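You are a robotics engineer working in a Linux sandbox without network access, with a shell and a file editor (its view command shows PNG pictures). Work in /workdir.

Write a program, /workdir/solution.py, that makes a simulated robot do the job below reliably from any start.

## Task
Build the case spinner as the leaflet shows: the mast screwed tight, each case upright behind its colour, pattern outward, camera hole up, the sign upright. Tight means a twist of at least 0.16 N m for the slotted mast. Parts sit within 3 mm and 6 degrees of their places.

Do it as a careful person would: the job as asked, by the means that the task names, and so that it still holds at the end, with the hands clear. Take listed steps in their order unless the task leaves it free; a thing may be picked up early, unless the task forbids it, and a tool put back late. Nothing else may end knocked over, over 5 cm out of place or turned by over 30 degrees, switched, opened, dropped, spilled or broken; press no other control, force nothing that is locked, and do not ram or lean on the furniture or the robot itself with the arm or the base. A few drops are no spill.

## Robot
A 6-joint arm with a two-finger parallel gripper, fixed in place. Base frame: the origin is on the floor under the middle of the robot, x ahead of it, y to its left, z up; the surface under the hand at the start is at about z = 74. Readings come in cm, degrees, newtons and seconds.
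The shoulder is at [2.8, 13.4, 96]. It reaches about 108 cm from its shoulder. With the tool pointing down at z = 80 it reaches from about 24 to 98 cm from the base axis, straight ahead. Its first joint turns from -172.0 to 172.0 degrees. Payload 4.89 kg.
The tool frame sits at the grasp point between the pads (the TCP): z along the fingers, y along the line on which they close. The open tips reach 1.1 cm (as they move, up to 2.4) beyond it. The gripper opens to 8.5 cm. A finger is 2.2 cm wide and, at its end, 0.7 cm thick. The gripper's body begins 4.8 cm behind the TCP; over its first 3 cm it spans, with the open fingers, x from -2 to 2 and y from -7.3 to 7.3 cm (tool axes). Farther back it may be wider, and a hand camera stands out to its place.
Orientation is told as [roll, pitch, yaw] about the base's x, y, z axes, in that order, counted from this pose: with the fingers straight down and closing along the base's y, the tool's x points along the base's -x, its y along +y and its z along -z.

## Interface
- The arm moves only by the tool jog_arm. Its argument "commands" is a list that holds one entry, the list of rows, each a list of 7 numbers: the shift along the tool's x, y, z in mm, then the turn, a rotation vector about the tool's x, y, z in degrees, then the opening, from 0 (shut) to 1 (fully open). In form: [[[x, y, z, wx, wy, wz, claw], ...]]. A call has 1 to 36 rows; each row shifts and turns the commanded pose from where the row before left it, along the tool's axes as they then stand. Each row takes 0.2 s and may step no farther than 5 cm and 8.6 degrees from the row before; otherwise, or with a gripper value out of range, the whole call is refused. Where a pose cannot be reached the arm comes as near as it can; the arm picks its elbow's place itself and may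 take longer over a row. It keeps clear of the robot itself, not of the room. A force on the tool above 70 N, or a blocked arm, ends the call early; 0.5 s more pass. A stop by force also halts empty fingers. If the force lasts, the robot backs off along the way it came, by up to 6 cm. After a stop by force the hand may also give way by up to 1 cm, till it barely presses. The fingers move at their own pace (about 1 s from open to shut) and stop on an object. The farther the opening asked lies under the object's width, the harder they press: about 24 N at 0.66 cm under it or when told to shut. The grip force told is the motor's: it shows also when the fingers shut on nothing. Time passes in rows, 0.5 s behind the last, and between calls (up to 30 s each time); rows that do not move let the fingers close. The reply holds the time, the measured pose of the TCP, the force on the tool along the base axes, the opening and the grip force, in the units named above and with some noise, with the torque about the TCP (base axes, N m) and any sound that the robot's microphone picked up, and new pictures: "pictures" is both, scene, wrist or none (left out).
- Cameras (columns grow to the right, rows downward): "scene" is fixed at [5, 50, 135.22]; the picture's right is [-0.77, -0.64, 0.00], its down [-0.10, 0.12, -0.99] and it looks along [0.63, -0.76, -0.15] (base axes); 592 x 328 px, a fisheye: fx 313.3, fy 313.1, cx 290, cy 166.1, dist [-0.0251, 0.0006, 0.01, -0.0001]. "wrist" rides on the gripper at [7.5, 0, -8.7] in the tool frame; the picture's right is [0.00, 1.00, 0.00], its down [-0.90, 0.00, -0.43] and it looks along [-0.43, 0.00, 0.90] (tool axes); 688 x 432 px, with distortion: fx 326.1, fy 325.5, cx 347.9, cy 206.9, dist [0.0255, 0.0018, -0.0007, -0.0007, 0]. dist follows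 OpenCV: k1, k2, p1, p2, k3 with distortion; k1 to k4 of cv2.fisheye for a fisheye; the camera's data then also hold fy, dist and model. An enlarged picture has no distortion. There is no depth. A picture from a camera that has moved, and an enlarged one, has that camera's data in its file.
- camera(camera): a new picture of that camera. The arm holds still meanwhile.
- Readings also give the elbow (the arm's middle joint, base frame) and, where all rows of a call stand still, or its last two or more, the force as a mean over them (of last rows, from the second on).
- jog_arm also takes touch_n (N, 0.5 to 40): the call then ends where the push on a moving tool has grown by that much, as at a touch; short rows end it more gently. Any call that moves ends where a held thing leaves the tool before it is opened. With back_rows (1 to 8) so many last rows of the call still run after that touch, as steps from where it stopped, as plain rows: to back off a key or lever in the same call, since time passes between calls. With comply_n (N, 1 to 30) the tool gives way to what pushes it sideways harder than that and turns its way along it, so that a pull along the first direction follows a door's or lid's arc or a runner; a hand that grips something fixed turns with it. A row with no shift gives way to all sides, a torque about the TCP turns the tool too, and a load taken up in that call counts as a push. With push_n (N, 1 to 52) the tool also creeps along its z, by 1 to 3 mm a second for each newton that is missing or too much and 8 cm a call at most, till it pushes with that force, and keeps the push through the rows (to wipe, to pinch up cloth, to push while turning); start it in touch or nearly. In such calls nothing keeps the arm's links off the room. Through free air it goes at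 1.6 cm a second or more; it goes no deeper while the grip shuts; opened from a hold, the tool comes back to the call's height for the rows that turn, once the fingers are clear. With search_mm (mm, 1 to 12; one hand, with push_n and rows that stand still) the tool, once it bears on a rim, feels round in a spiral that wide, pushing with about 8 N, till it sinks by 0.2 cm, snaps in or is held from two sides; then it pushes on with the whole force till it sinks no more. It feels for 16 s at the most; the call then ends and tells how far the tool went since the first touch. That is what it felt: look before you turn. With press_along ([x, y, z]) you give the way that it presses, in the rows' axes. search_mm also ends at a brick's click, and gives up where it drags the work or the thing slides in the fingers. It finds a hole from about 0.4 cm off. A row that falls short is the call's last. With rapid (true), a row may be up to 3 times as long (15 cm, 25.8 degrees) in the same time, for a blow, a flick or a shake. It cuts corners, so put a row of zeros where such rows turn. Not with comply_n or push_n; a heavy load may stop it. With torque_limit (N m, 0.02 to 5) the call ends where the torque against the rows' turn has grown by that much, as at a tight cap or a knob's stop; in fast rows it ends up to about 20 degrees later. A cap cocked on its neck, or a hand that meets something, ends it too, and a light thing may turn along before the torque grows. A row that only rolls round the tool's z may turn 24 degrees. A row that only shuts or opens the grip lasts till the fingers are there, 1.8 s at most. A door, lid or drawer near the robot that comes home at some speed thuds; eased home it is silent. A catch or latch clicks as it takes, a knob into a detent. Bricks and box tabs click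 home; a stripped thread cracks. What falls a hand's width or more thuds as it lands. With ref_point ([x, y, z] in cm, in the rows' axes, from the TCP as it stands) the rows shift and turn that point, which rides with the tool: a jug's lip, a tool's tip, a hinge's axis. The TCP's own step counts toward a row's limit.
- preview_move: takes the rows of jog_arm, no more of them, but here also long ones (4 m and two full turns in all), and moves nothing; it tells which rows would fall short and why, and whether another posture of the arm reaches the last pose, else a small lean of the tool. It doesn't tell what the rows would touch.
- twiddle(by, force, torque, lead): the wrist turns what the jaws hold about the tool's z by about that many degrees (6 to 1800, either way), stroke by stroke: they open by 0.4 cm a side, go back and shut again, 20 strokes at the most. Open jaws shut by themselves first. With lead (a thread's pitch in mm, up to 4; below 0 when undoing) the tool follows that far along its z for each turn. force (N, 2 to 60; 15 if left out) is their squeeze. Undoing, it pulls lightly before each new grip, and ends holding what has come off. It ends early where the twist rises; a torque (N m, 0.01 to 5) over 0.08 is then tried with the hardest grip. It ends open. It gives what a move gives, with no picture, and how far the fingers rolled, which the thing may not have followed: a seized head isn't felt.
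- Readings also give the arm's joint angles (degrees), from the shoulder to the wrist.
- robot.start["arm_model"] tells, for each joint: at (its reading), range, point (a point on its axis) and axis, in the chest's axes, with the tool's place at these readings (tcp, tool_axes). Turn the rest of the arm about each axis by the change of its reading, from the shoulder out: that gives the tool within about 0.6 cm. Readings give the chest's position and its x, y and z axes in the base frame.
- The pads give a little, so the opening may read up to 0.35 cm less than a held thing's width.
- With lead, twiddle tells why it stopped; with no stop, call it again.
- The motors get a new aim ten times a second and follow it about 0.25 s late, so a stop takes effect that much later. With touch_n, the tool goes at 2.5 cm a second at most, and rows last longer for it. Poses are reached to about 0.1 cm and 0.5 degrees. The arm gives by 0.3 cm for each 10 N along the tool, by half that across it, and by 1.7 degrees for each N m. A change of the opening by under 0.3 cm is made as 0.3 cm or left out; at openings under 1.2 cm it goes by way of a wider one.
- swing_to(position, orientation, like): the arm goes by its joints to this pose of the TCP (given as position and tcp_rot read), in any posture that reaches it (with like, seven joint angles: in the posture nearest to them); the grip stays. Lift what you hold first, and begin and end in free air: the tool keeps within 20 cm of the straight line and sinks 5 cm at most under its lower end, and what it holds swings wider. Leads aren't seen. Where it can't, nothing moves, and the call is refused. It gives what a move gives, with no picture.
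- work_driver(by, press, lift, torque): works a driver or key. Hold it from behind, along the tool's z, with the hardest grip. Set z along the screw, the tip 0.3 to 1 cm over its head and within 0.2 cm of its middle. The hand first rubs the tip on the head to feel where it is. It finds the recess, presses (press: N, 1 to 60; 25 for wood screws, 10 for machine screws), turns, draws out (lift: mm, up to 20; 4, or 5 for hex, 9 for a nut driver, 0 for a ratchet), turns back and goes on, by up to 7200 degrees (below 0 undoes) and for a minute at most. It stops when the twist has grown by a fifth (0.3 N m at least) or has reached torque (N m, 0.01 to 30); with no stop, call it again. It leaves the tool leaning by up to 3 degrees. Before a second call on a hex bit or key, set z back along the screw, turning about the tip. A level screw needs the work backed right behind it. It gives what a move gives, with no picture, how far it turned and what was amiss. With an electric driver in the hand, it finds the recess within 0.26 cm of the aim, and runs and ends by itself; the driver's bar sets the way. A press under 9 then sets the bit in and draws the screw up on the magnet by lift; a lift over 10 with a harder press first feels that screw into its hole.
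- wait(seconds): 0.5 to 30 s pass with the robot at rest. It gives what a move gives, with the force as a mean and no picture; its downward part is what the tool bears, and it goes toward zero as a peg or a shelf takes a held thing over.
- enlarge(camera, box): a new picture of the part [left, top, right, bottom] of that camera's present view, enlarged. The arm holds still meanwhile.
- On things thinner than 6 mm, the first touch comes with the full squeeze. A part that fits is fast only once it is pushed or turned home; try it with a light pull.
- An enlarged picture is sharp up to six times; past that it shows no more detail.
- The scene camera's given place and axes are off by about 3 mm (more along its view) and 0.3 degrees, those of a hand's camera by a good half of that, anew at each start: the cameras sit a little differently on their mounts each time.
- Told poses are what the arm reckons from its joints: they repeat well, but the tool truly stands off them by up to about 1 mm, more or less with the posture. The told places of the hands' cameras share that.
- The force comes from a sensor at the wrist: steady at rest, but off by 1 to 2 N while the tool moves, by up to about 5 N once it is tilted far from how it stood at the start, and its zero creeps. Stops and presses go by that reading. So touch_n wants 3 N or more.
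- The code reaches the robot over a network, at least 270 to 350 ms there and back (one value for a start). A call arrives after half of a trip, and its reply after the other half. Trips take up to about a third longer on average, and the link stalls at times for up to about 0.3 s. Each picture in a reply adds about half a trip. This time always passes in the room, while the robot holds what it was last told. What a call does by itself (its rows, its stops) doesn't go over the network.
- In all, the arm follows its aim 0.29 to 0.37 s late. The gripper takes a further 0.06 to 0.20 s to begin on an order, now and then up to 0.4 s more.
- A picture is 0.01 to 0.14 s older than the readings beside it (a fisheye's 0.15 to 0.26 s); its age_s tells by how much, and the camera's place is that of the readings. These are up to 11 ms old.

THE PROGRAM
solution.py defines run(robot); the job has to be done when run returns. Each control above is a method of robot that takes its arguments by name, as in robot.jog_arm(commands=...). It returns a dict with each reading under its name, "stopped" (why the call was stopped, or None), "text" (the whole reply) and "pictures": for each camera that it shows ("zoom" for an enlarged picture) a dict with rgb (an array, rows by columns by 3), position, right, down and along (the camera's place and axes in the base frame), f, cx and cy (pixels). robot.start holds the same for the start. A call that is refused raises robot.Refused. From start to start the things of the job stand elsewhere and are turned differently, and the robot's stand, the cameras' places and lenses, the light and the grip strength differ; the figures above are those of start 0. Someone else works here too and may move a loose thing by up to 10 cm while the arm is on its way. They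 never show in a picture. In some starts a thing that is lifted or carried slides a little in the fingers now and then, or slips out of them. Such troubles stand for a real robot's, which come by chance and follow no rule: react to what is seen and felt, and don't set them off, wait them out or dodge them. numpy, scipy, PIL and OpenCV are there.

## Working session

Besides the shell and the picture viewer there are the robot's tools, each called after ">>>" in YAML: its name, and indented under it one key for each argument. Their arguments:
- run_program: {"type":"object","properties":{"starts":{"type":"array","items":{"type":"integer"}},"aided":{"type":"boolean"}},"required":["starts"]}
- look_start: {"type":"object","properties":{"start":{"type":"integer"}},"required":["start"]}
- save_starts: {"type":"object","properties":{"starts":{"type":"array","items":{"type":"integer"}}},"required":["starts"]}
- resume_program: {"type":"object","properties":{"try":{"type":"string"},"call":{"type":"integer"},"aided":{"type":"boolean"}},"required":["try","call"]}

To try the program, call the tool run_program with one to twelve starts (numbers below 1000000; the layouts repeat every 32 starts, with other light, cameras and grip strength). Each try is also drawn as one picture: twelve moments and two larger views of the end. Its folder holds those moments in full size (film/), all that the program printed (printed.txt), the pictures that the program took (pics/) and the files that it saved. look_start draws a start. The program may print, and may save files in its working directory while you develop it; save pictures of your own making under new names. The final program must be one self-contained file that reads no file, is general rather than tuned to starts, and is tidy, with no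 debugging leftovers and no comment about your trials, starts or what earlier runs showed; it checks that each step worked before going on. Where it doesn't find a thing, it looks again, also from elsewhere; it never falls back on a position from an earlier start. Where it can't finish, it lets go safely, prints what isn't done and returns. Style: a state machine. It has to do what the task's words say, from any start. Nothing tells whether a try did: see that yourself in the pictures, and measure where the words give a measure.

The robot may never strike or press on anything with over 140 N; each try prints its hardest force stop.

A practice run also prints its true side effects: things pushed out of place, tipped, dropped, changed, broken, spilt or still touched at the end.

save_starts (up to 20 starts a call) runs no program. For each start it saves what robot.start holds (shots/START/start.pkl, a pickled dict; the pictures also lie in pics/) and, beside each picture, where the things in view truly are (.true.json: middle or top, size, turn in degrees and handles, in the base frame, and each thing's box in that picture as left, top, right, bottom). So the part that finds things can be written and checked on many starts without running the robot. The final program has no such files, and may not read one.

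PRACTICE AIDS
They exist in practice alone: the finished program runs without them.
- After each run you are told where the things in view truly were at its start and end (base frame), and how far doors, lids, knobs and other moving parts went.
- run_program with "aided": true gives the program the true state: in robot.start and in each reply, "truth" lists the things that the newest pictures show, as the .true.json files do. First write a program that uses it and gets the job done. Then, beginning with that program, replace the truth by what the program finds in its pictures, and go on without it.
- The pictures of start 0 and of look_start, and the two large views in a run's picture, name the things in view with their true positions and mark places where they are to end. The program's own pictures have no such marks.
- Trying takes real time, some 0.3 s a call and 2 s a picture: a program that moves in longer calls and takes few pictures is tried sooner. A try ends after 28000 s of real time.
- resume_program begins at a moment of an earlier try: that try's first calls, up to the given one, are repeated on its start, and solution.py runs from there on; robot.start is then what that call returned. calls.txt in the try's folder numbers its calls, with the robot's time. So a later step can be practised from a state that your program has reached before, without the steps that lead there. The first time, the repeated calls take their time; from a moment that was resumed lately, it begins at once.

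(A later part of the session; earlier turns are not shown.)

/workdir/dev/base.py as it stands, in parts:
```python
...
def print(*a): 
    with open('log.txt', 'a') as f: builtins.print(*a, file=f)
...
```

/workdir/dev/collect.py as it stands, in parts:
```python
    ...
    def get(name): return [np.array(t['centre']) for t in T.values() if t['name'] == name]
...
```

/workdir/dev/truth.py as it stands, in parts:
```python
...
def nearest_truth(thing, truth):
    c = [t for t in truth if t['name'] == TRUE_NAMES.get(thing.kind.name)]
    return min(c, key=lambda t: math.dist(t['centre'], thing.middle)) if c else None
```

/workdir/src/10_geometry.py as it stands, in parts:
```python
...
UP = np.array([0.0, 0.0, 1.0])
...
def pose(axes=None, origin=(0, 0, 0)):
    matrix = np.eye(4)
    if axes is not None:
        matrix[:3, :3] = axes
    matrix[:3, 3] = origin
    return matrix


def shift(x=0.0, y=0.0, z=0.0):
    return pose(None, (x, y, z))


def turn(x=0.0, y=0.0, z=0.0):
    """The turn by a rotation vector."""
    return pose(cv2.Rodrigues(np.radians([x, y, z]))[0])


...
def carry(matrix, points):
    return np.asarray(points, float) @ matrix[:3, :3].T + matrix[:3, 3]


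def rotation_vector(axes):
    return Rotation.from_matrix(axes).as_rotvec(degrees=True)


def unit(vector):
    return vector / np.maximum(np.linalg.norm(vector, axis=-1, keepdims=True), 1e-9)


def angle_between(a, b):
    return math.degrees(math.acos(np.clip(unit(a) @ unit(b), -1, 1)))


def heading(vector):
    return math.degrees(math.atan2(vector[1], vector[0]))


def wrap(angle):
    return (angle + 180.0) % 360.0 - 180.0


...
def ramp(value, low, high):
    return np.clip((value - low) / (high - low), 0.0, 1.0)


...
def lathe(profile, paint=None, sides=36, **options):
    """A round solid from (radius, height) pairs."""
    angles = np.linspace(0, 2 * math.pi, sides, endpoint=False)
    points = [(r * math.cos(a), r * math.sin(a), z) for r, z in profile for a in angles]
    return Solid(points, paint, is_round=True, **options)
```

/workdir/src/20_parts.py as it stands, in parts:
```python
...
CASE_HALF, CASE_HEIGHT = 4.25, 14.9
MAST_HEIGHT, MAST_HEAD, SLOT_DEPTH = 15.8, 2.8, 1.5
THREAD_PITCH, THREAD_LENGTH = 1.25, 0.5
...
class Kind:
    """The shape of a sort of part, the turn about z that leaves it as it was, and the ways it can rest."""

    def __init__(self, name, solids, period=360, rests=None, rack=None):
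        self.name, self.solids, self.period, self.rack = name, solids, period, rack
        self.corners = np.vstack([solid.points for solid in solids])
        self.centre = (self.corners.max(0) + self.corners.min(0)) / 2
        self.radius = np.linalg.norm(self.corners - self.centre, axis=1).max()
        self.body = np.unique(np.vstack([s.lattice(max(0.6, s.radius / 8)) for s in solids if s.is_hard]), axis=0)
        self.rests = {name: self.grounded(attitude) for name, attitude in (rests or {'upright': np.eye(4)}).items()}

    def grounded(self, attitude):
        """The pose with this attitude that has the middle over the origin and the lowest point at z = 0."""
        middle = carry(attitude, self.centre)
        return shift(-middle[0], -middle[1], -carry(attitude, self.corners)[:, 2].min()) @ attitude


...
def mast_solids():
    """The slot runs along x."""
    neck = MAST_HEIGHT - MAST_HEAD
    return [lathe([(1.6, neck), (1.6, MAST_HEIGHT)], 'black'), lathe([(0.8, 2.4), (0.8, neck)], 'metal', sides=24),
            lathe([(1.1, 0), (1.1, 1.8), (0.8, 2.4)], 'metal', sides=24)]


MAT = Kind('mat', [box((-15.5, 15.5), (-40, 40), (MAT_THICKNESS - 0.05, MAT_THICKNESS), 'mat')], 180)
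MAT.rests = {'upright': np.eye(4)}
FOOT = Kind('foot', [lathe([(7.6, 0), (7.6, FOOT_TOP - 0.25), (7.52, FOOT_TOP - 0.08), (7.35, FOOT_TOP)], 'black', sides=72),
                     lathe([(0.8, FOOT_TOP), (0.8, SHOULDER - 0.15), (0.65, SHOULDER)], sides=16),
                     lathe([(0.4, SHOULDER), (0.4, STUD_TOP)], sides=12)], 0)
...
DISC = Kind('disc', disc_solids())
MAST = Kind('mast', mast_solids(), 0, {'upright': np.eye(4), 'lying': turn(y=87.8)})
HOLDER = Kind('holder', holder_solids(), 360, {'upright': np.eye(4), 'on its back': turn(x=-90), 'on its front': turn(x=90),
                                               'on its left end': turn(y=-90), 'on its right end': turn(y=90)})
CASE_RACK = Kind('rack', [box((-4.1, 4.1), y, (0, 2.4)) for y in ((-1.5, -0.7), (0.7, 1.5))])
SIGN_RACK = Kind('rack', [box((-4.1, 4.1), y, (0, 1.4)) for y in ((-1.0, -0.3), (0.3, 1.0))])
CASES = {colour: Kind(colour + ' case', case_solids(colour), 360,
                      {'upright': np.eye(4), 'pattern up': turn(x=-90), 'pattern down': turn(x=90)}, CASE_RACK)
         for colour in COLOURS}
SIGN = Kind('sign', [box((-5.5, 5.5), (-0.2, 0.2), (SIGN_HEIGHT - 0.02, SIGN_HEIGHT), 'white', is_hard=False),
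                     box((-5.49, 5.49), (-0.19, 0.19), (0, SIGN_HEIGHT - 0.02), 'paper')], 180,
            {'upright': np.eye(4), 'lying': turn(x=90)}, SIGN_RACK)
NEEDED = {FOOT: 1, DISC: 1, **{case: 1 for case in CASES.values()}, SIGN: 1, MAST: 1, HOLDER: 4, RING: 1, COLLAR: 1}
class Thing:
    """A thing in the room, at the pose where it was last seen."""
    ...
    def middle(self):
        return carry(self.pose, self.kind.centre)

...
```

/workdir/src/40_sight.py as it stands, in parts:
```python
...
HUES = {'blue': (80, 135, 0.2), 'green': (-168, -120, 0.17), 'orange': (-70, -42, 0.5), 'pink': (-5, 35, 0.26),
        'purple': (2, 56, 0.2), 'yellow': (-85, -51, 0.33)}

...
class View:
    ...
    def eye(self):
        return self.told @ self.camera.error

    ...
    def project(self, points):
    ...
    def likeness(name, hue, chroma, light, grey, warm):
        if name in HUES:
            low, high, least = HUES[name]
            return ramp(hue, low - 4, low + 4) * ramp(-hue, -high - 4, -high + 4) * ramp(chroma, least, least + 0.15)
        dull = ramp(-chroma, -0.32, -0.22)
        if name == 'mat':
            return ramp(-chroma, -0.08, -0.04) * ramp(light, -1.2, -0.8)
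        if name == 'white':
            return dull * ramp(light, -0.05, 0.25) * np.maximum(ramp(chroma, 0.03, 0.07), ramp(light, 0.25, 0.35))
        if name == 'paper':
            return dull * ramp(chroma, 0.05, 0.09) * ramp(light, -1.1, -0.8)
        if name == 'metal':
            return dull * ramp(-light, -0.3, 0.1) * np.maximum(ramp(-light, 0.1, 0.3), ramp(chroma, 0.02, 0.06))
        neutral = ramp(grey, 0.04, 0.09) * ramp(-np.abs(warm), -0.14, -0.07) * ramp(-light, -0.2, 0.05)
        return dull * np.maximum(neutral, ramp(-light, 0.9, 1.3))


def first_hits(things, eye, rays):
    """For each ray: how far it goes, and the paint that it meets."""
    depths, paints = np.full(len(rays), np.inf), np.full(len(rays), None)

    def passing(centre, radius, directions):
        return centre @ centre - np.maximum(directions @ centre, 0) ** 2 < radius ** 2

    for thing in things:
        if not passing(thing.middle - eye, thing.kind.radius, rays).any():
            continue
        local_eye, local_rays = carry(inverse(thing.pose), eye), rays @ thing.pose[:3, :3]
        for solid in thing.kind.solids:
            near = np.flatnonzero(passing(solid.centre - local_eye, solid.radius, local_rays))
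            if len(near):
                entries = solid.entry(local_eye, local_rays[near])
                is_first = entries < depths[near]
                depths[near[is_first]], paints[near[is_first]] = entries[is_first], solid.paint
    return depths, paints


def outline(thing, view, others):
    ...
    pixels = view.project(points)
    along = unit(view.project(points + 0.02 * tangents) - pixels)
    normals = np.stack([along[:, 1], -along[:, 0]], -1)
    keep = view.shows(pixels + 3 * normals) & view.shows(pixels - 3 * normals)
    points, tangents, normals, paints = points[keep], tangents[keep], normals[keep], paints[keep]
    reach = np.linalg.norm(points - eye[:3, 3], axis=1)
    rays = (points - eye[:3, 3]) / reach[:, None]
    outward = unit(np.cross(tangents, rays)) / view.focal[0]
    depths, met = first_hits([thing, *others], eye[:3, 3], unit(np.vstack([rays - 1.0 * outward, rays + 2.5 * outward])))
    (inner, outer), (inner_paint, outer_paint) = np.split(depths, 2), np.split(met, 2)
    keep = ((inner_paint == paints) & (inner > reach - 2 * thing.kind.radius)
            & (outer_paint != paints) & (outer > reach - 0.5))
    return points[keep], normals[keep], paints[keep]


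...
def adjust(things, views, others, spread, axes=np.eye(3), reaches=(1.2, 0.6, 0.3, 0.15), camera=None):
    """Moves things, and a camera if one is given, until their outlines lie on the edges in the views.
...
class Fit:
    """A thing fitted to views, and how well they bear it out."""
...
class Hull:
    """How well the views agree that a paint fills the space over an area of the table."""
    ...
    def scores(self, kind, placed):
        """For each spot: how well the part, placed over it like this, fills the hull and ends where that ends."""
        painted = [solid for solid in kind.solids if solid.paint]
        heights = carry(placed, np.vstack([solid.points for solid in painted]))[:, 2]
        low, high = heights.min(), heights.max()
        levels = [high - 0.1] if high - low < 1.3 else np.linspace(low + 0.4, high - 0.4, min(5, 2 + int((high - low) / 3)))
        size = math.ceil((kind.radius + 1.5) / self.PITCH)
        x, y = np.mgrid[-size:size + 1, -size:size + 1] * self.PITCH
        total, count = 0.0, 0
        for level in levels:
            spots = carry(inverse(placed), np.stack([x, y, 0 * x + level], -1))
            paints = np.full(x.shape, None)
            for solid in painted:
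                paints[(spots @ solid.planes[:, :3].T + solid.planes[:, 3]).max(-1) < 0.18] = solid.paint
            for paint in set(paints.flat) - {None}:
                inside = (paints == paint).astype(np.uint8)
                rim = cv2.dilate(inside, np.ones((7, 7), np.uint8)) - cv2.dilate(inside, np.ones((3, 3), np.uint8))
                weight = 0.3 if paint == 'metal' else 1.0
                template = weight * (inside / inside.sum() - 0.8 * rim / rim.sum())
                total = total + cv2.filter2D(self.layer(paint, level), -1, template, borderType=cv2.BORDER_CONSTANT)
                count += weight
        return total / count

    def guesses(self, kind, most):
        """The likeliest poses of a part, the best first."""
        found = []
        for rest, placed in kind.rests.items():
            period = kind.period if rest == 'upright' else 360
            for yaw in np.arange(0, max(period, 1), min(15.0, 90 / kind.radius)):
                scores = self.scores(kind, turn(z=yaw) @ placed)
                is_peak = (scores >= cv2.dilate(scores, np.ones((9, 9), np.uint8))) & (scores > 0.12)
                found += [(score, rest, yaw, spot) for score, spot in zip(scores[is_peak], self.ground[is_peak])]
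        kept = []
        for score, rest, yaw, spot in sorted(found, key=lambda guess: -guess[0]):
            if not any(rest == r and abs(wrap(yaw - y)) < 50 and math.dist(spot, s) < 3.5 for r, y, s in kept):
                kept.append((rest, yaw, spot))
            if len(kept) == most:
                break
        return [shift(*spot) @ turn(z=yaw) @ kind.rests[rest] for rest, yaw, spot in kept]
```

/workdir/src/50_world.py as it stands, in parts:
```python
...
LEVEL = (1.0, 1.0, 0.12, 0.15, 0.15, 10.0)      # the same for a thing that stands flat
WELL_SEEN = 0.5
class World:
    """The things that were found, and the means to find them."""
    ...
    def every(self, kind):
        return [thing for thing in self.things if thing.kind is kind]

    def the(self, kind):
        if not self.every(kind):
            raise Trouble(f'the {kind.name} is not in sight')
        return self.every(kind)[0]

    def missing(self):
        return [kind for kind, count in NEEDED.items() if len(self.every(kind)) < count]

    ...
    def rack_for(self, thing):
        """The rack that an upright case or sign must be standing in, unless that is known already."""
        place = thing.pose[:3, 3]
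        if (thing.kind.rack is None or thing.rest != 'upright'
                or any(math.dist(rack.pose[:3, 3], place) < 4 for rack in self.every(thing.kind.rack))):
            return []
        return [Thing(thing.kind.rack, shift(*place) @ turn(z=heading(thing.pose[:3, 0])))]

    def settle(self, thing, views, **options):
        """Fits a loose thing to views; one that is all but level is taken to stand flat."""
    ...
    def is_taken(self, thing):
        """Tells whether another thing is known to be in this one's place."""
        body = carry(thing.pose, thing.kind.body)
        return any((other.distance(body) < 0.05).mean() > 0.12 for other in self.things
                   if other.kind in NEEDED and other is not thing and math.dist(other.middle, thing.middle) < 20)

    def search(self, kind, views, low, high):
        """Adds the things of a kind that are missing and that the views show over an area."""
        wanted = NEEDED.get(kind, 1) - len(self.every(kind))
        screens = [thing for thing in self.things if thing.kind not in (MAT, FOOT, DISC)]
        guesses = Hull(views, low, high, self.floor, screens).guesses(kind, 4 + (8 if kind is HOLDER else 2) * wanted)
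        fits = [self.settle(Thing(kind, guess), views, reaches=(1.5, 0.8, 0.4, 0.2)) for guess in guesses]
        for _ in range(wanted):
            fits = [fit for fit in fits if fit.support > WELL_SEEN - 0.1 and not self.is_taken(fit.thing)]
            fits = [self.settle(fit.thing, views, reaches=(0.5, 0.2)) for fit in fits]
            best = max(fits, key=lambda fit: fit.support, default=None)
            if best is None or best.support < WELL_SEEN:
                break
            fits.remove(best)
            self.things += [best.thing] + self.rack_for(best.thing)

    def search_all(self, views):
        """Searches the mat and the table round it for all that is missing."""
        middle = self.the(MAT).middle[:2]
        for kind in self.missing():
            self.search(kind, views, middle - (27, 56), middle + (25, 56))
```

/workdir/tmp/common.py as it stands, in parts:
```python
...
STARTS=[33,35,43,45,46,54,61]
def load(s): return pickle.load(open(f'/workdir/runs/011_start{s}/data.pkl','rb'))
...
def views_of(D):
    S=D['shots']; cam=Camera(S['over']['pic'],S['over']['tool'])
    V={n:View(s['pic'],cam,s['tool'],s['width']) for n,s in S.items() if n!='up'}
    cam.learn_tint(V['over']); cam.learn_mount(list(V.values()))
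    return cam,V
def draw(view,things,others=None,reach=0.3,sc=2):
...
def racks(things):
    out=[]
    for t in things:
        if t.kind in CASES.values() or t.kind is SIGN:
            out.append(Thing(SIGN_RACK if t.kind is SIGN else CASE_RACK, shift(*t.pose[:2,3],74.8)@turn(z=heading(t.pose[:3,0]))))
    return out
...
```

View /workdir/tmp/a.png

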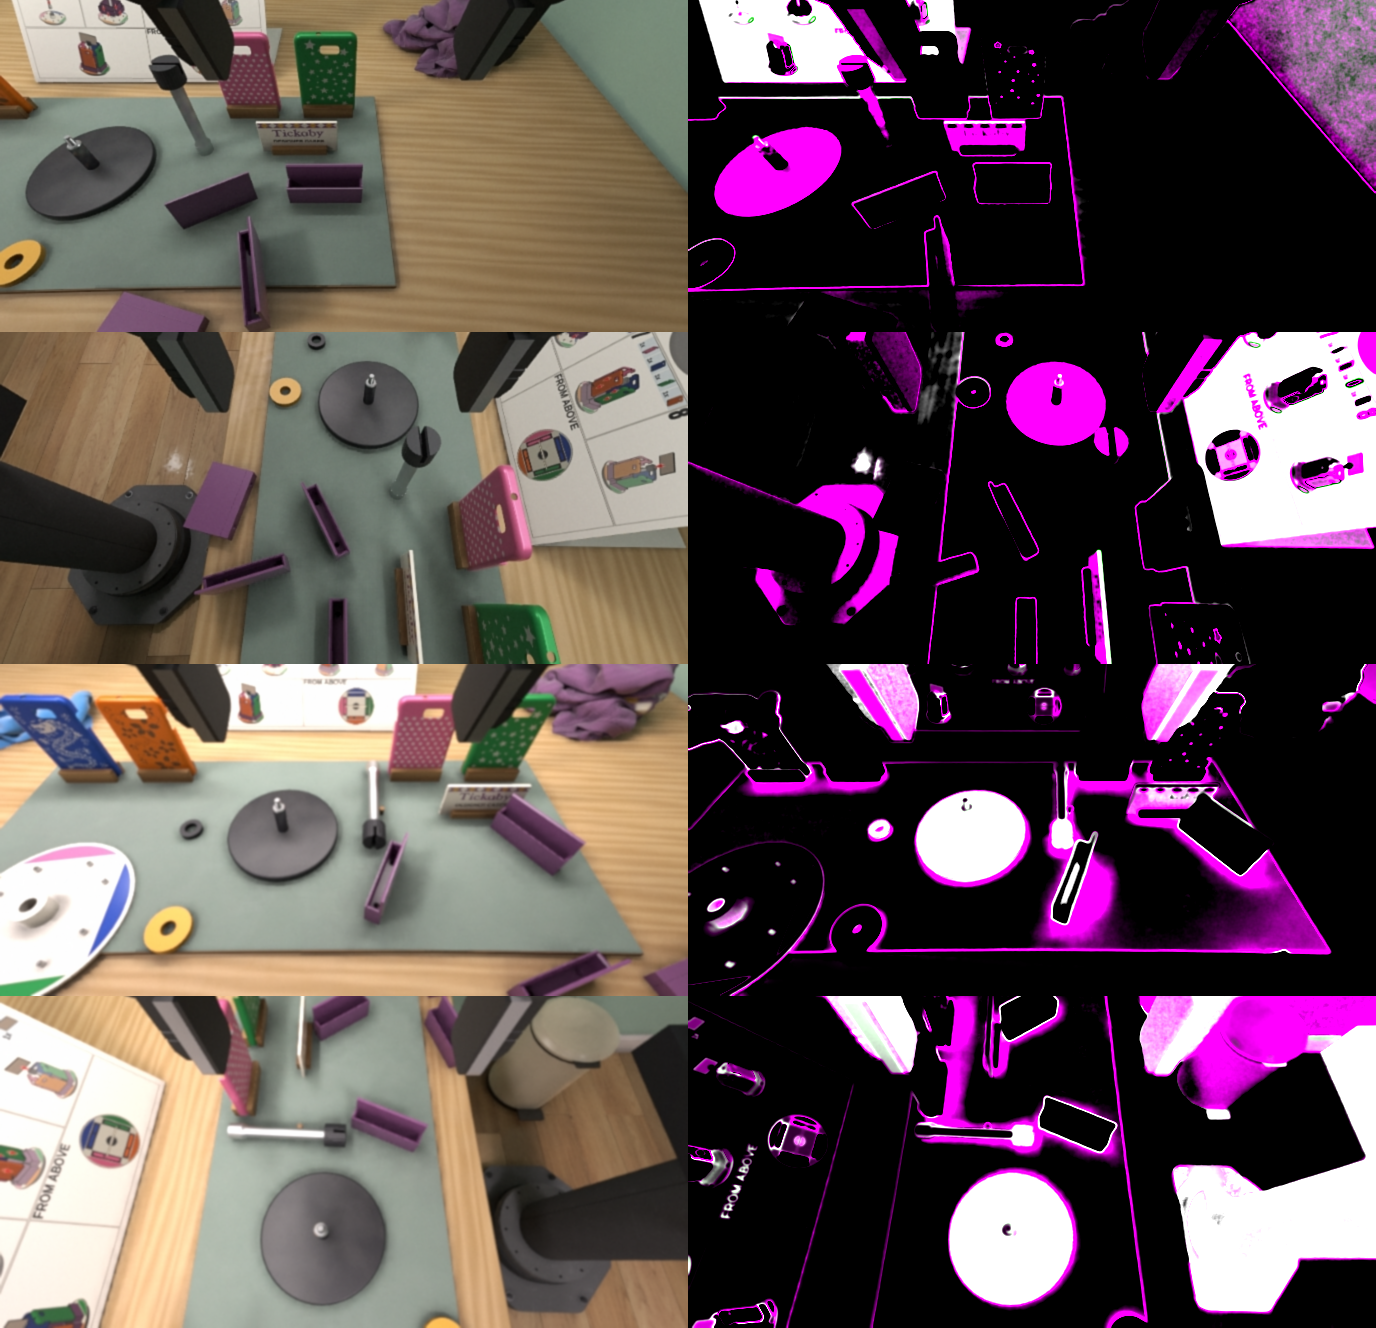

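```bash
cd /workdir && python - <<'E'
p='/workdir/src/40_sight.py'; s=open(p).read()
s=s.replace("return dull * ramp(-light, -0.3, 0.1) * np.maximum(ramp(-light, 0.1, 0.3), ramp(chroma, 0.02, 0.06))","return dull * np.maximum(ramp(np.abs(light), 0.12, 0.35), ramp(chroma, 0.03, 0.07))")
open(p,'w').write(s)
E
cat > tmp/t7.py <<'E'
exec(open('/workdir/tmp/common.py').read())
ims=[]
for st in (61,35):
    D=load(st); cam,V=views_of(D); m=[t for t in D['truth'] if 'mast' in t['name']][0]
    for n in ('m1','s3','s6','c1'):
        u,v=V[n].project(np.array(m['centre'])).astype(int); im=np.pad(D['shots'][n]['pic']['rgb'],((200,200),(200,200),(0,0)))[v+120:v+280,u+120:u+280]
        ims.append(cv2.resize(im[::-1,::-1,::-1],(350,350),interpolation=cv2.INTER_CUBIC))
cv2.imwrite('/workdir/tmp/a.png',np.vstack([np.hstack(ims[:4]),np.hstack(ims[4:])]))
D=load(33); cam,V=views_of(D); W=World(); W.search(MAT,[V['over']],(45,-50),(100,70)); S=[V[n] for n in V if n[0]=='s']
mid=W.the(MAT).middle[:2]; H=Hull(S,mid-(27,56),mid+(25,56),W.floor,[])
sc=H.scores(SIGN,turn(z=90)); i=np.unravel_index(np.linalg.norm(H.ground[...,:2]-(73,-16.5),axis=-1).argmin(),sc.shape); print(sc[i[0]-4:i[0]+5,i[1]],sc.max())
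print([g[:3,3] for g in H.guesses(SIGN,8)])
E
python tmp/t7.py
```

```text
[ 0.01 -0.01 -0.04  0.12  0.47  0.47  0.21 -0.03 -0.04] 0.59835875
[array([95.17, 16.48, 74.2 ]), array([88.24, 11.79, 74.2 ]), array([67.1 , 41.3 , 74.47]), array([60.24, 32.79, 74.47]), array([93.73, 11.59, 74.  ]), array([88.24, 16.79, 74.2 ]), array([63.81, 39.28, 74.47]), array([68.81, 33.78, 74.47])]
```

View /workdir/tmp/a.png

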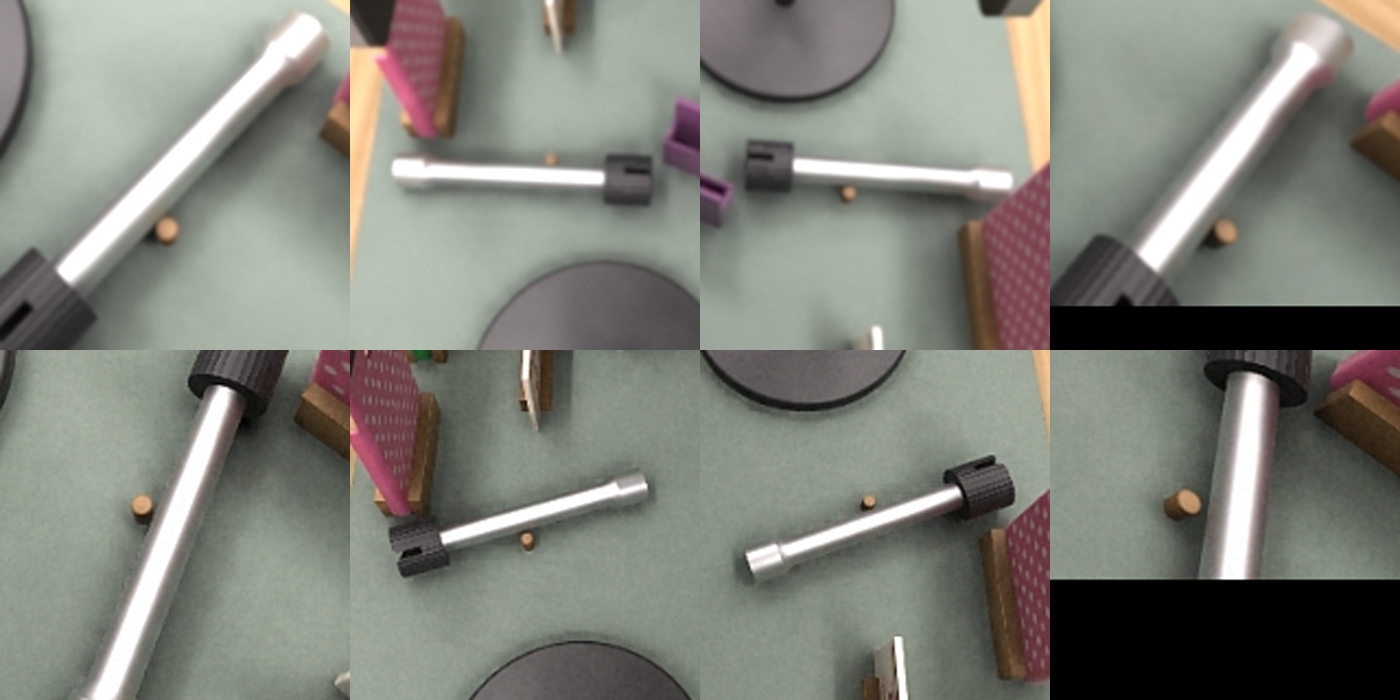

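```bash
cd /workdir && python - <<'E'
p='/workdir/src/40_sight.py'; s=open(p).read()
a=s.index("    def guesses(self, kind, most):")
s=s[:a]+'''    def guesses(self, kind, rest, most):
        """The likeliest poses of a part that rests in a given way."""
        found = []
        for yaw in np.arange(0, max(kind.period, 1) if rest == 'upright' else 360, min(15.0, 90 / kind.radius)):
            scores = self.scores(kind, turn(z=yaw) @ kind.rests[rest])
            is_peak = (scores >= cv2.dilate(scores, np.ones((9, 9), np.uint8))) & (scores > 0.15)
            found += [(score, yaw, spot) for score, spot in zip(scores[is_peak], self.ground[is_peak])]
        kept = []
        for score, yaw, spot in sorted(found, key=lambda guess: -guess[0]):
            if len(kept) < most and not any(abs(wrap(yaw - y)) < 50 and math.dist(spot, s) < 3.5 for y, s in kept):
                kept.append((yaw, spot))
        return [shift(*spot) @ turn(z=yaw) @ kind.rests[rest] for yaw, spot in kept]
'''
s=s.replace("'yellow': (-85, -51, 0.33)}","'wood': (-58, -25, 0.22), 'yellow': (-85, -51, 0.33)}")
open(p,'w').write(s)
p='/workdir/src/20_parts.py'; s=open(p).read()
s=s.replace("CASE_RACK = Kind(","MAST_PEG = Kind('peg', [lathe([(0.33, 0), (0.33, 1.0)], 'wood', sides=16)], 0)\nCASE_RACK = Kind(").replace("15.8, 2.8, 1.5","15.8, 2.8, 1.7")
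open(p,'w').write(s)
p='/workdir/src/50_world.py'; s=open(p).read()
a=s.index("    def search(self"); 
s=s[:a]+'''    def search(self, kind, views, low, high):
        """Adds the things of a kind that are missing and that the views show over an area."""
        wanted = NEEDED.get(kind, 1) - len(self.every(kind))
        hull = Hull(views, low, high, self.floor, [thing for thing in self.things if thing.kind not in (MAT, FOOT, DISC)])
        fits = []
        for rest in kind.rests:
            if len({round(fit.thing.middle[:2].sum()) for fit in fits if fit.support > 0.8}) >= wanted:
                break
            guesses = hull.guesses(kind, rest, 2 + (3 if rest == 'upright' else 1) * wanted)
            fits += [self.settle(Thing(kind, guess), views, reaches=(1.5, 0.8, 0.4, 0.2)) for guess in guesses]
        for _ in range(wanted):
            fits = [fit for fit in fits if fit.support > WELL_SEEN - 0.15 and not self.is_taken(fit.thing)]
            fits = [self.settle(fit.thing, views, reaches=(0.5, 0.2)) for fit in fits]
            best = max(fits, key=lambda fit: fit.support, default=None)
            if best is None or best.support < WELL_SEEN:
                break
            fits.remove(best)
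            self.things += [best.thing] + self.rack_for(best.thing)

    def search_table(self, kinds, views):
        """Searches the mat and the table round it."""
        middle = self.the(MAT).middle[:2]
        for kind in kinds:
            self.search(kind, views, middle - (27, 56), middle + (22, 56))
'''
open(p,'w').write(s)
E
cat > tmp/t6.py <<'E'
exec(open('/workdir/tmp/common.py').read())
for st in ([int(a) for a in sys.argv[1:]] or STARTS):
    D=load(st); cam,V=views_of(D); W=World(); t0=time.process_time()
    W.search(MAT,[V['over']],(45,-50),(100,70))
    S=[V[n] for n in V if n[0]=='s']
    W.search_table([FOOT,DISC],S)
    adjust([W.the(FOOT),W.the(DISC)],[V[n] for n in V if n[0] in 'sc'],W.things,LEVEL,camera=cam)
    adjust([W.the(MAT)],S,W.things,LEVEL)
    W.search_table(W.missing(),S)
    if W.every(MAST) and W.the(MAST).rest=='lying':
        m=W.the(MAST).middle[:2]; W.search(MAST_PEG,S+[V['m1']],m-9,m+9); print('peg',[(t.pose[:3,3]-W.the(FOOT).pose[:3,3]) for t in W.every(MAST_PEG)])
    print(st,'missing',[k.name for k in W.missing()],round(time.process_time()-t0,1),'err',cam.error[:3,3],rotation_vector(cam.error[:3,:3]))
    o=[]
    for t in W.things:
        tr=nearest_truth(t,D['truth'])
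        if not tr: continue
        f=Fit(t,S,W.things,LEVEL,reaches=(.2,)); d=math.dist(t.middle,tr['centre']); dy=wrap(heading(t.pose[:3,0])-tr['yaw']-(90 if t.kind is DISC else 0))
        bad=(d>0.4 and t.kind not in (MAT,)) or (t.kind.period==360 and abs(dy)>2) or t.rest!='upright' or f.support<0.65
        if t.kind.rack and t.kind is not SIGN:
            g=W.settle(Thing(t.kind,t.pose@turn(z=180)),S) ; W.things.remove(t) if False else None
            keep=W.things; W.things=[x for x in keep if x is not t]; g=W.settle(Thing(t.kind,t.pose@turn(z=180)),S); W.things=keep
            o.append(f'{t.kind.name[:4]} {dy:.0f} {f.support:.2f}/{g.support:.2f}')
        elif bad: o.append(f'{t.kind.name} d={d:.2f} dy={dy:.0f} {t.rest} tilt={angle_between(t.pose[:3,2],UP):.0f}/{tr["tilt"]} s={f.support:.2f}')
    print('  ',' | '.join(o))
E
export OMP_NUM_THREADS=1; (python tmp/t6.py 33 35 43 45 > tmp/o1.txt & python tmp/t6.py 46 54 61 > tmp/o2.txt; wait); cat tmp/o1.txt tmp/o2.txt
```

```text
33 missing [] 12.3 err [ 0.13 -0.11 -0.14] [-0.26  0.09  0.05]
   blue -180 0.83/0.78 | pink 180 0.82/0.81 | oran 180 0.77/0.75 | gree -180 0.83/0.80 | holder d=0.23 dy=0 on its front tilt=90/90 s=0.93
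peg [array([  3.49, -14.  ,   0.11])]
35 missing ['sign'] 12.6 err [ 0.   -0.04  0.35] [ 0.11  0.08 -0.05]
   blue 180 0.85/0.81 | pink -0 0.82/0.82 | oran 0 0.74/0.72 | gree -180 0.83/0.83 | mast d=0.68 dy=-138 lying tilt=84/88 s=0.61
43 missing [] 11.5 err [ 0.16  0.03 -0.32] [ 0.09 -0.03 -0.13]
   blue 180 0.84/0.76 | pink 180 0.85/0.80 | oran 180 0.78/0.72 | gree -180 0.83/0.79
45 missing ['sign'] 12.9 err [-0.06 -0.13  0.03] [-0.27  0.02  0.14]
   blue -180 0.85/0.75 | pink 180 0.84/0.82 | oran 179 0.76/0.72 | gree 180 0.83/0.79
46 missing [] 12.6 err [-0.04 -0.14 -0.03] [-0.26  0.35  0.03]
   blue 180 0.83/0.79 | pink 180 0.85/0.80 | oran 180 0.78/0.73 | gree -180 0.81/0.79 | holder d=0.04 dy=-1 on its front tilt=90/90 s=0.92
54 missing [] 13.5 err [-0.06 -0.03 -0.05] [-0.06  0.04  0.  ]
   blue 180 0.85/0.76 | pink 180 0.84/0.81 | oran 179 0.78/0.74 | gree 180 0.83/0.79
peg []
61 missing [] 13.5 err [-0.   -0.14 -0.12] [-0.28  0.14  0.04]
   blue 180 0.81/0.73 | pink 0 0.77/0.78 | oran -1 0.67/0.68 | gree 180 0.79/0.74 | mast d=0.63 dy=-166 lying tilt=88/88 s=0.53 | holder d=0.10 dy=-0 on its back tilt=90/90 s=0.92
```

```bash
cd /workdir && cat >> tmp/common.py <<'E'
def calibrated(st):
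    D=load(st); cam,V=views_of(D)
    G=[t for t in map(truth_thing,D['truth']) if t]; R=racks(G)
    f=[t for t in G if t.kind is FOOT][0]; before=f.middle
    adjust([t for t in G if t.kind in (FOOT,DISC)],list(V.values()),G+R,LEVEL,camera=cam)
    for t in G+R:
        if t.kind not in (FOOT,DISC): t.pose=shift(*(f.middle-before)*[1,1,0])@t.pose
    return D,cam,V,G,R
def crop(view,things,others,thing,size=340,sc=None,reach=.3):
    px=view.project(carry(thing.pose,thing.kind.corners)); c=(px.max(0)+px.min(0))/2; ext=(px.max(0)-px.min(0)).max()+16
    sc=sc or max(1,int(size/ext+.5)); im=draw(view,things,others,reach,sc)[::-1,::-1]
    im=np.pad(im,((1500,1500),(1500,1500),(0,0))); u,v=(np.clip(c,-100,800)*sc+1500).astype(int)
    return np.ascontiguousarray(im[v-size//2:v+size//2,u-size//2:u+size//2][::-1,::-1])
def sheet(ims,cols=4,path='/workdir/tmp/a.png'):
    while len(ims)%cols: ims.append(ims[0]*0)
    cv2.imwrite(path,np.vstack([np.hstack(ims[i:i+cols]) for i in range(0,len(ims),cols)]))
E
cat > tmp/t8.py <<'E'
exec(open('/workdir/tmp/common.py').read())
ims=[]
D,cam,V,G,R=calibrated(45)
g=[t for t in G if t.kind is CASES['blue']][0]; adjust([g],list(V.values()),G+R,LOOSELY,reaches=(.3,.2))
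for n in ('s1','s2','k1','d1'): ims.append(crop(V[n],[g],G+R,g))
g=[t for t in G if t.kind is CASES['pink']][0]; adjust([g],list(V.values()),G+R,LOOSELY,reaches=(.3,.2))
for n in ('s5','s6','g1','m1'): ims.append(crop(V[n],[g],G+R,g))
for st in (35,61):
    D,cam,V,G,R=calibrated(st); W=World(); W.things=G+R
    if not W.every(MAT): W.things.append(Thing(MAT,shift(z=-.8)@W.the(FOOT).pose))
    S=[V[n] for n in V if n[0]=='s']; W.search_table([MAST],S); g=W.the(MAST)
    for n in ('s3','s4','s6','m1'): ims.append(crop(V[n],[g],W.things,g))
sheet(ims)
E
python tmp/t8.py
```

```text
(no output)
```

View /workdir/tmp/a.png

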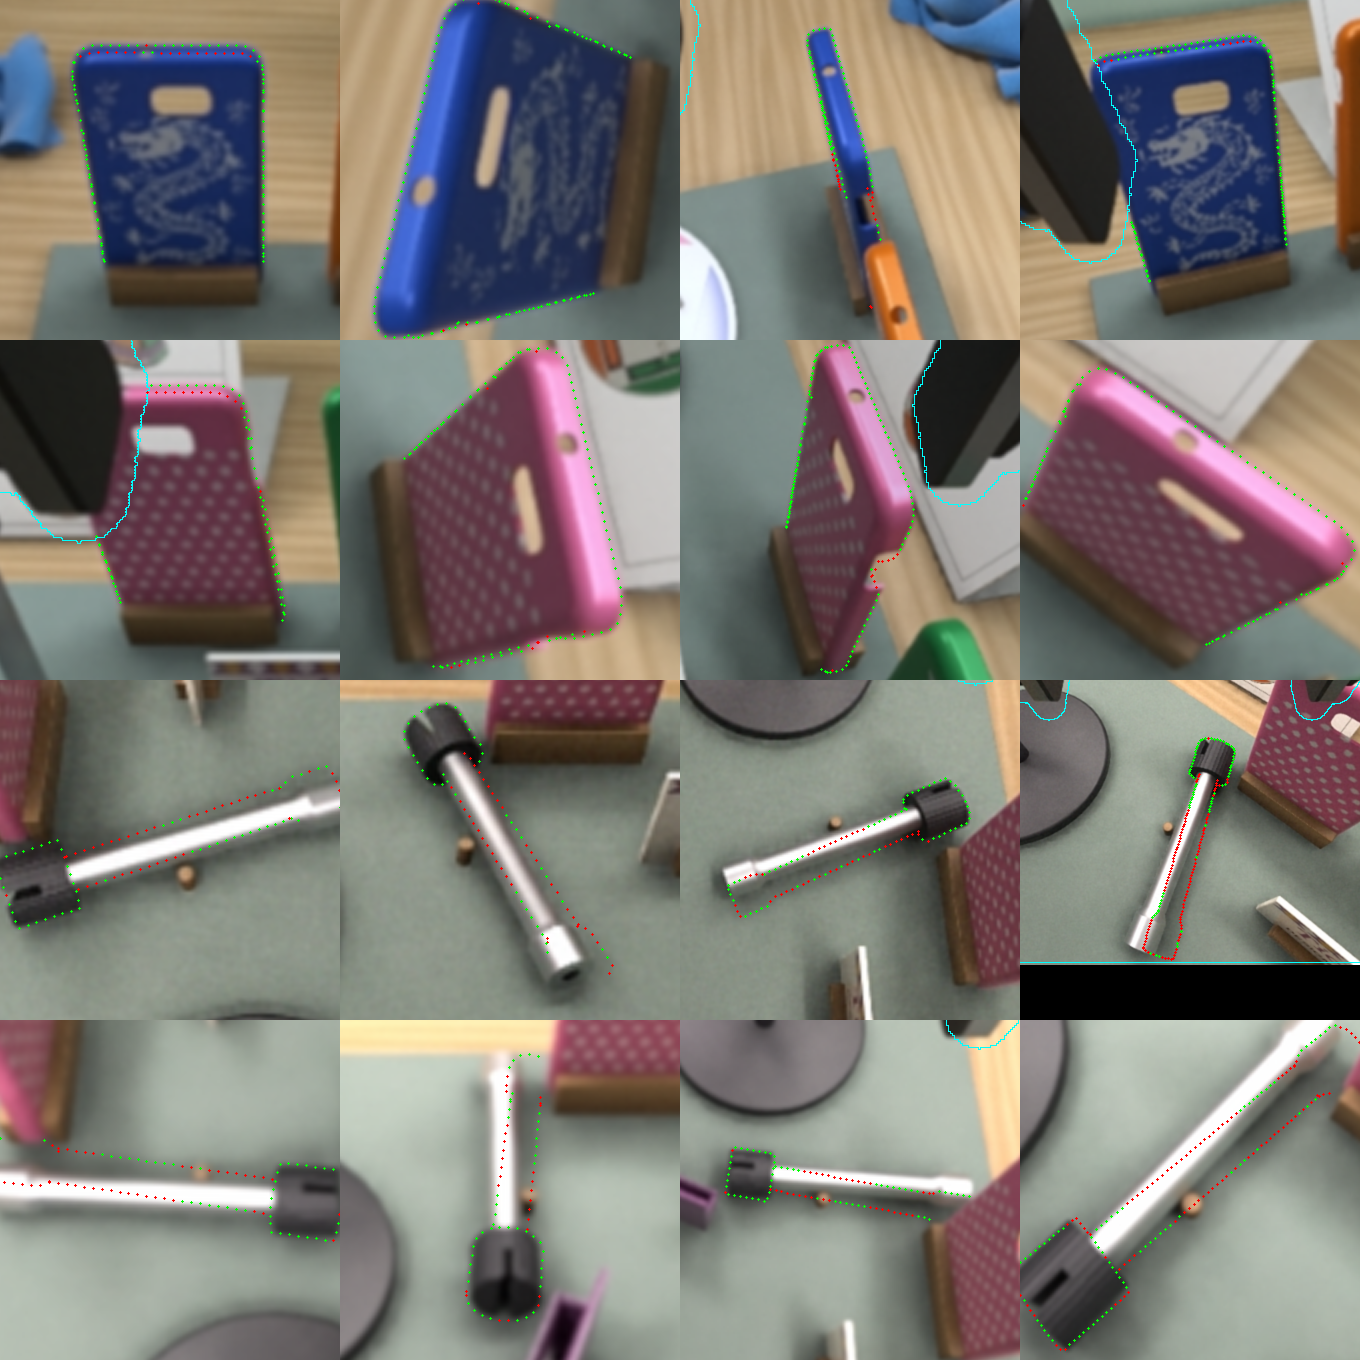

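```bash
cd /workdir && python - <<'E'
p='/workdir/src/40_sight.py'; s=open(p).read()
a=s.index("    depths, met = first_hits("); b=s.index("    return points[keep], normals[keep], paints[keep]")
s=s[:a]+'''    depths, met = first_hits([thing, *others], eye[:3, 3], unit(np.vstack([rays + k * outward for k in (-1.0, 0.3, 2.5)])))
    (inner, _, outer), (inner_paint, near_paint, outer_paint) = np.split(depths, 3), np.split(met, 3)
    keep = ((inner_paint == paints) & (inner > reach - 2 * thing.kind.radius)
            & (near_paint != paints) & (outer_paint != paints) & (outer > reach - 0.5))
'''+s[b:]
s=s.replace("""        for solid in thing.kind.solids:
            near =""","""        for solid in thing.kind.looks(thing.pose):
            near =""")
s=s.replace("""    for solid in thing.kind.solids:
        corners = carry(thing.pose, solid.points)
        if solid.paint is None""","""    for solid in thing.kind.looks(thing.pose):
        corners = carry(thing.pose, solid.points)
        if solid.paint is None""")
s=s.replace("painted = [solid for solid in kind.solids if solid.paint]","painted = [solid for solid in kind.looks(placed) if solid.paint]")
open(p,'w').write(s)
p='/workdir/src/20_parts.py'; s=open(p).read()
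s=s.replace("rests=None, rack=None):\n        self.name, self.solids, self.period, self.rack = name, solids, period, rack","rests=None, rack=None, lying_looks=None):\n        self.name, self.solids, self.period, self.rack = name, solids, period, rack\n        self.lying_looks = lying_looks or solids")
s=s.replace("""    def grounded(self""","""    def looks(self, where):
        \"\"\"The solids that the camera sees at a pose.\"\"\"
        return self.solids if abs(where[2, 2]) > 0.7 else self.lying_looks

    def grounded(self""")
s=s.replace("""MAST = Kind('mast', mast_solids(), 0, {'upright': np.eye(4), 'lying': turn(y=87.8)})""","""MAST = Kind('mast', mast_solids(), 0, {'upright': np.eye(4), 'lying': turn(y=87.8)}, lying_looks=mast_gleam())""")
s=s.replace("""MAT = Kind(""",'''def mast_gleam():
    """Of a lying mast's polished shaft only the strip that mirrors the lamps stands out."""
    return [mast_solids()[0], lathe([(0.52, 1.8), (0.52, MAST_HEIGHT - MAST_HEAD)], 'white', sides=16),
            lathe([(0.75, 0), (0.75, 1.8)], 'white', sides=16)]


MAT = Kind(''')
open(p,'w').write(s)
E
cat > tmp/t8.py <<'E'
exec(open('/workdir/tmp/common.py').read())
ims=[]
for st in (35,61):
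    D,cam,V,G,R=calibrated(st); W=World(); W.things=G+R
    if not W.every(MAT): W.things.append(Thing(MAT,shift(z=-.8)@W.the(FOOT).pose))
    S=[V[n] for n in V if n[0]=='s']; W.search_table([MAST],S); g=W.the(MAST); print(g.middle,nearest_truth(g,D['truth'])['centre'],heading(g.pose[:3,2]),nearest_truth(g,D['truth'])['yaw'],angle_between(g.pose[:3,2],UP))
    for n in ('s3','s4','s6','m1'): ims.append(crop(V[n],[g],W.things,g))
for st in (35,45):
    D,cam,V,G,R=calibrated(st); W=World(); W.things=[t for t in G if t.kind in (FOOT,DISC,*CASES.values())]+[Thing(MAT,shift(z=-.8)@[t for t in G if t.kind is FOOT][0].pose)]
    S=[V[n] for n in V if n[0]=='s']; mid=W.the(MAT).middle[:2]; H=Hull(S,mid-(27,56),mid+(22,56),W.floor,[t for t in W.things if t.kind.rack])
    g=[t for t in G if t.kind is SIGN][0]; print(g.pose[:3,3])
    for q in H.guesses(SIGN,'upright',5):
        f=W.settle(Thing(SIGN,q),S,reaches=(1.5,.8,.4,.2)); print('  ',q[:3,3],round(heading(q[:3,0])),f.pose[:3,3],round(f.support,2))
    for n in ('s3','s5','s6','s7'): ims.append(crop(V[n],[g],G+R,g))
sheet(ims)
E
python tmp/t8.py
```

```text
[68.26 -3.98 76.56] [68.3, -3.9, 76.2] 18.092958396565667 112.0 89.90592793255658
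[69.61 -6.27 76.55] [69.6, -6.4, 76.2] 177.06156865147332 -4.0 90.46813450119427
[ 68.08 -16.63  74.8 ]
   [85.57 11.36 74.  ] 86 [84.59 10.7  74.54] 0.24
   [85.57 28.36 74.  ] 86 [85.51 28.81 73.89] 0.12
   [85.57 -3.64 74.  ] 86 [84.57 -3.49 74.56] 0.27
   [ 68.07 -16.64  74.84] 86 [ 68.07 -16.65  74.75] 0.91
   [55.07 45.36 75.21] 14 [54.48 45.52 75.16] 0.05
[ 68.   -11.34  74.8 ]
   [85.48 18.66 74.  ] 86 [85.42 19.17 73.13] 0.16
   [85.48 33.16 74.  ] 86 [85.06 32.47 73.82] 0.19
   [85.48  1.16 74.  ] 86 [84.69  1.21 74.27] 0.19
   [85.48  7.16 74.  ] 86 [84.58  7.35 74.44] 0.2
   [ 68.48 -11.34  74.86] 86 [ 68.05 -11.37  74.78] 0.86
```

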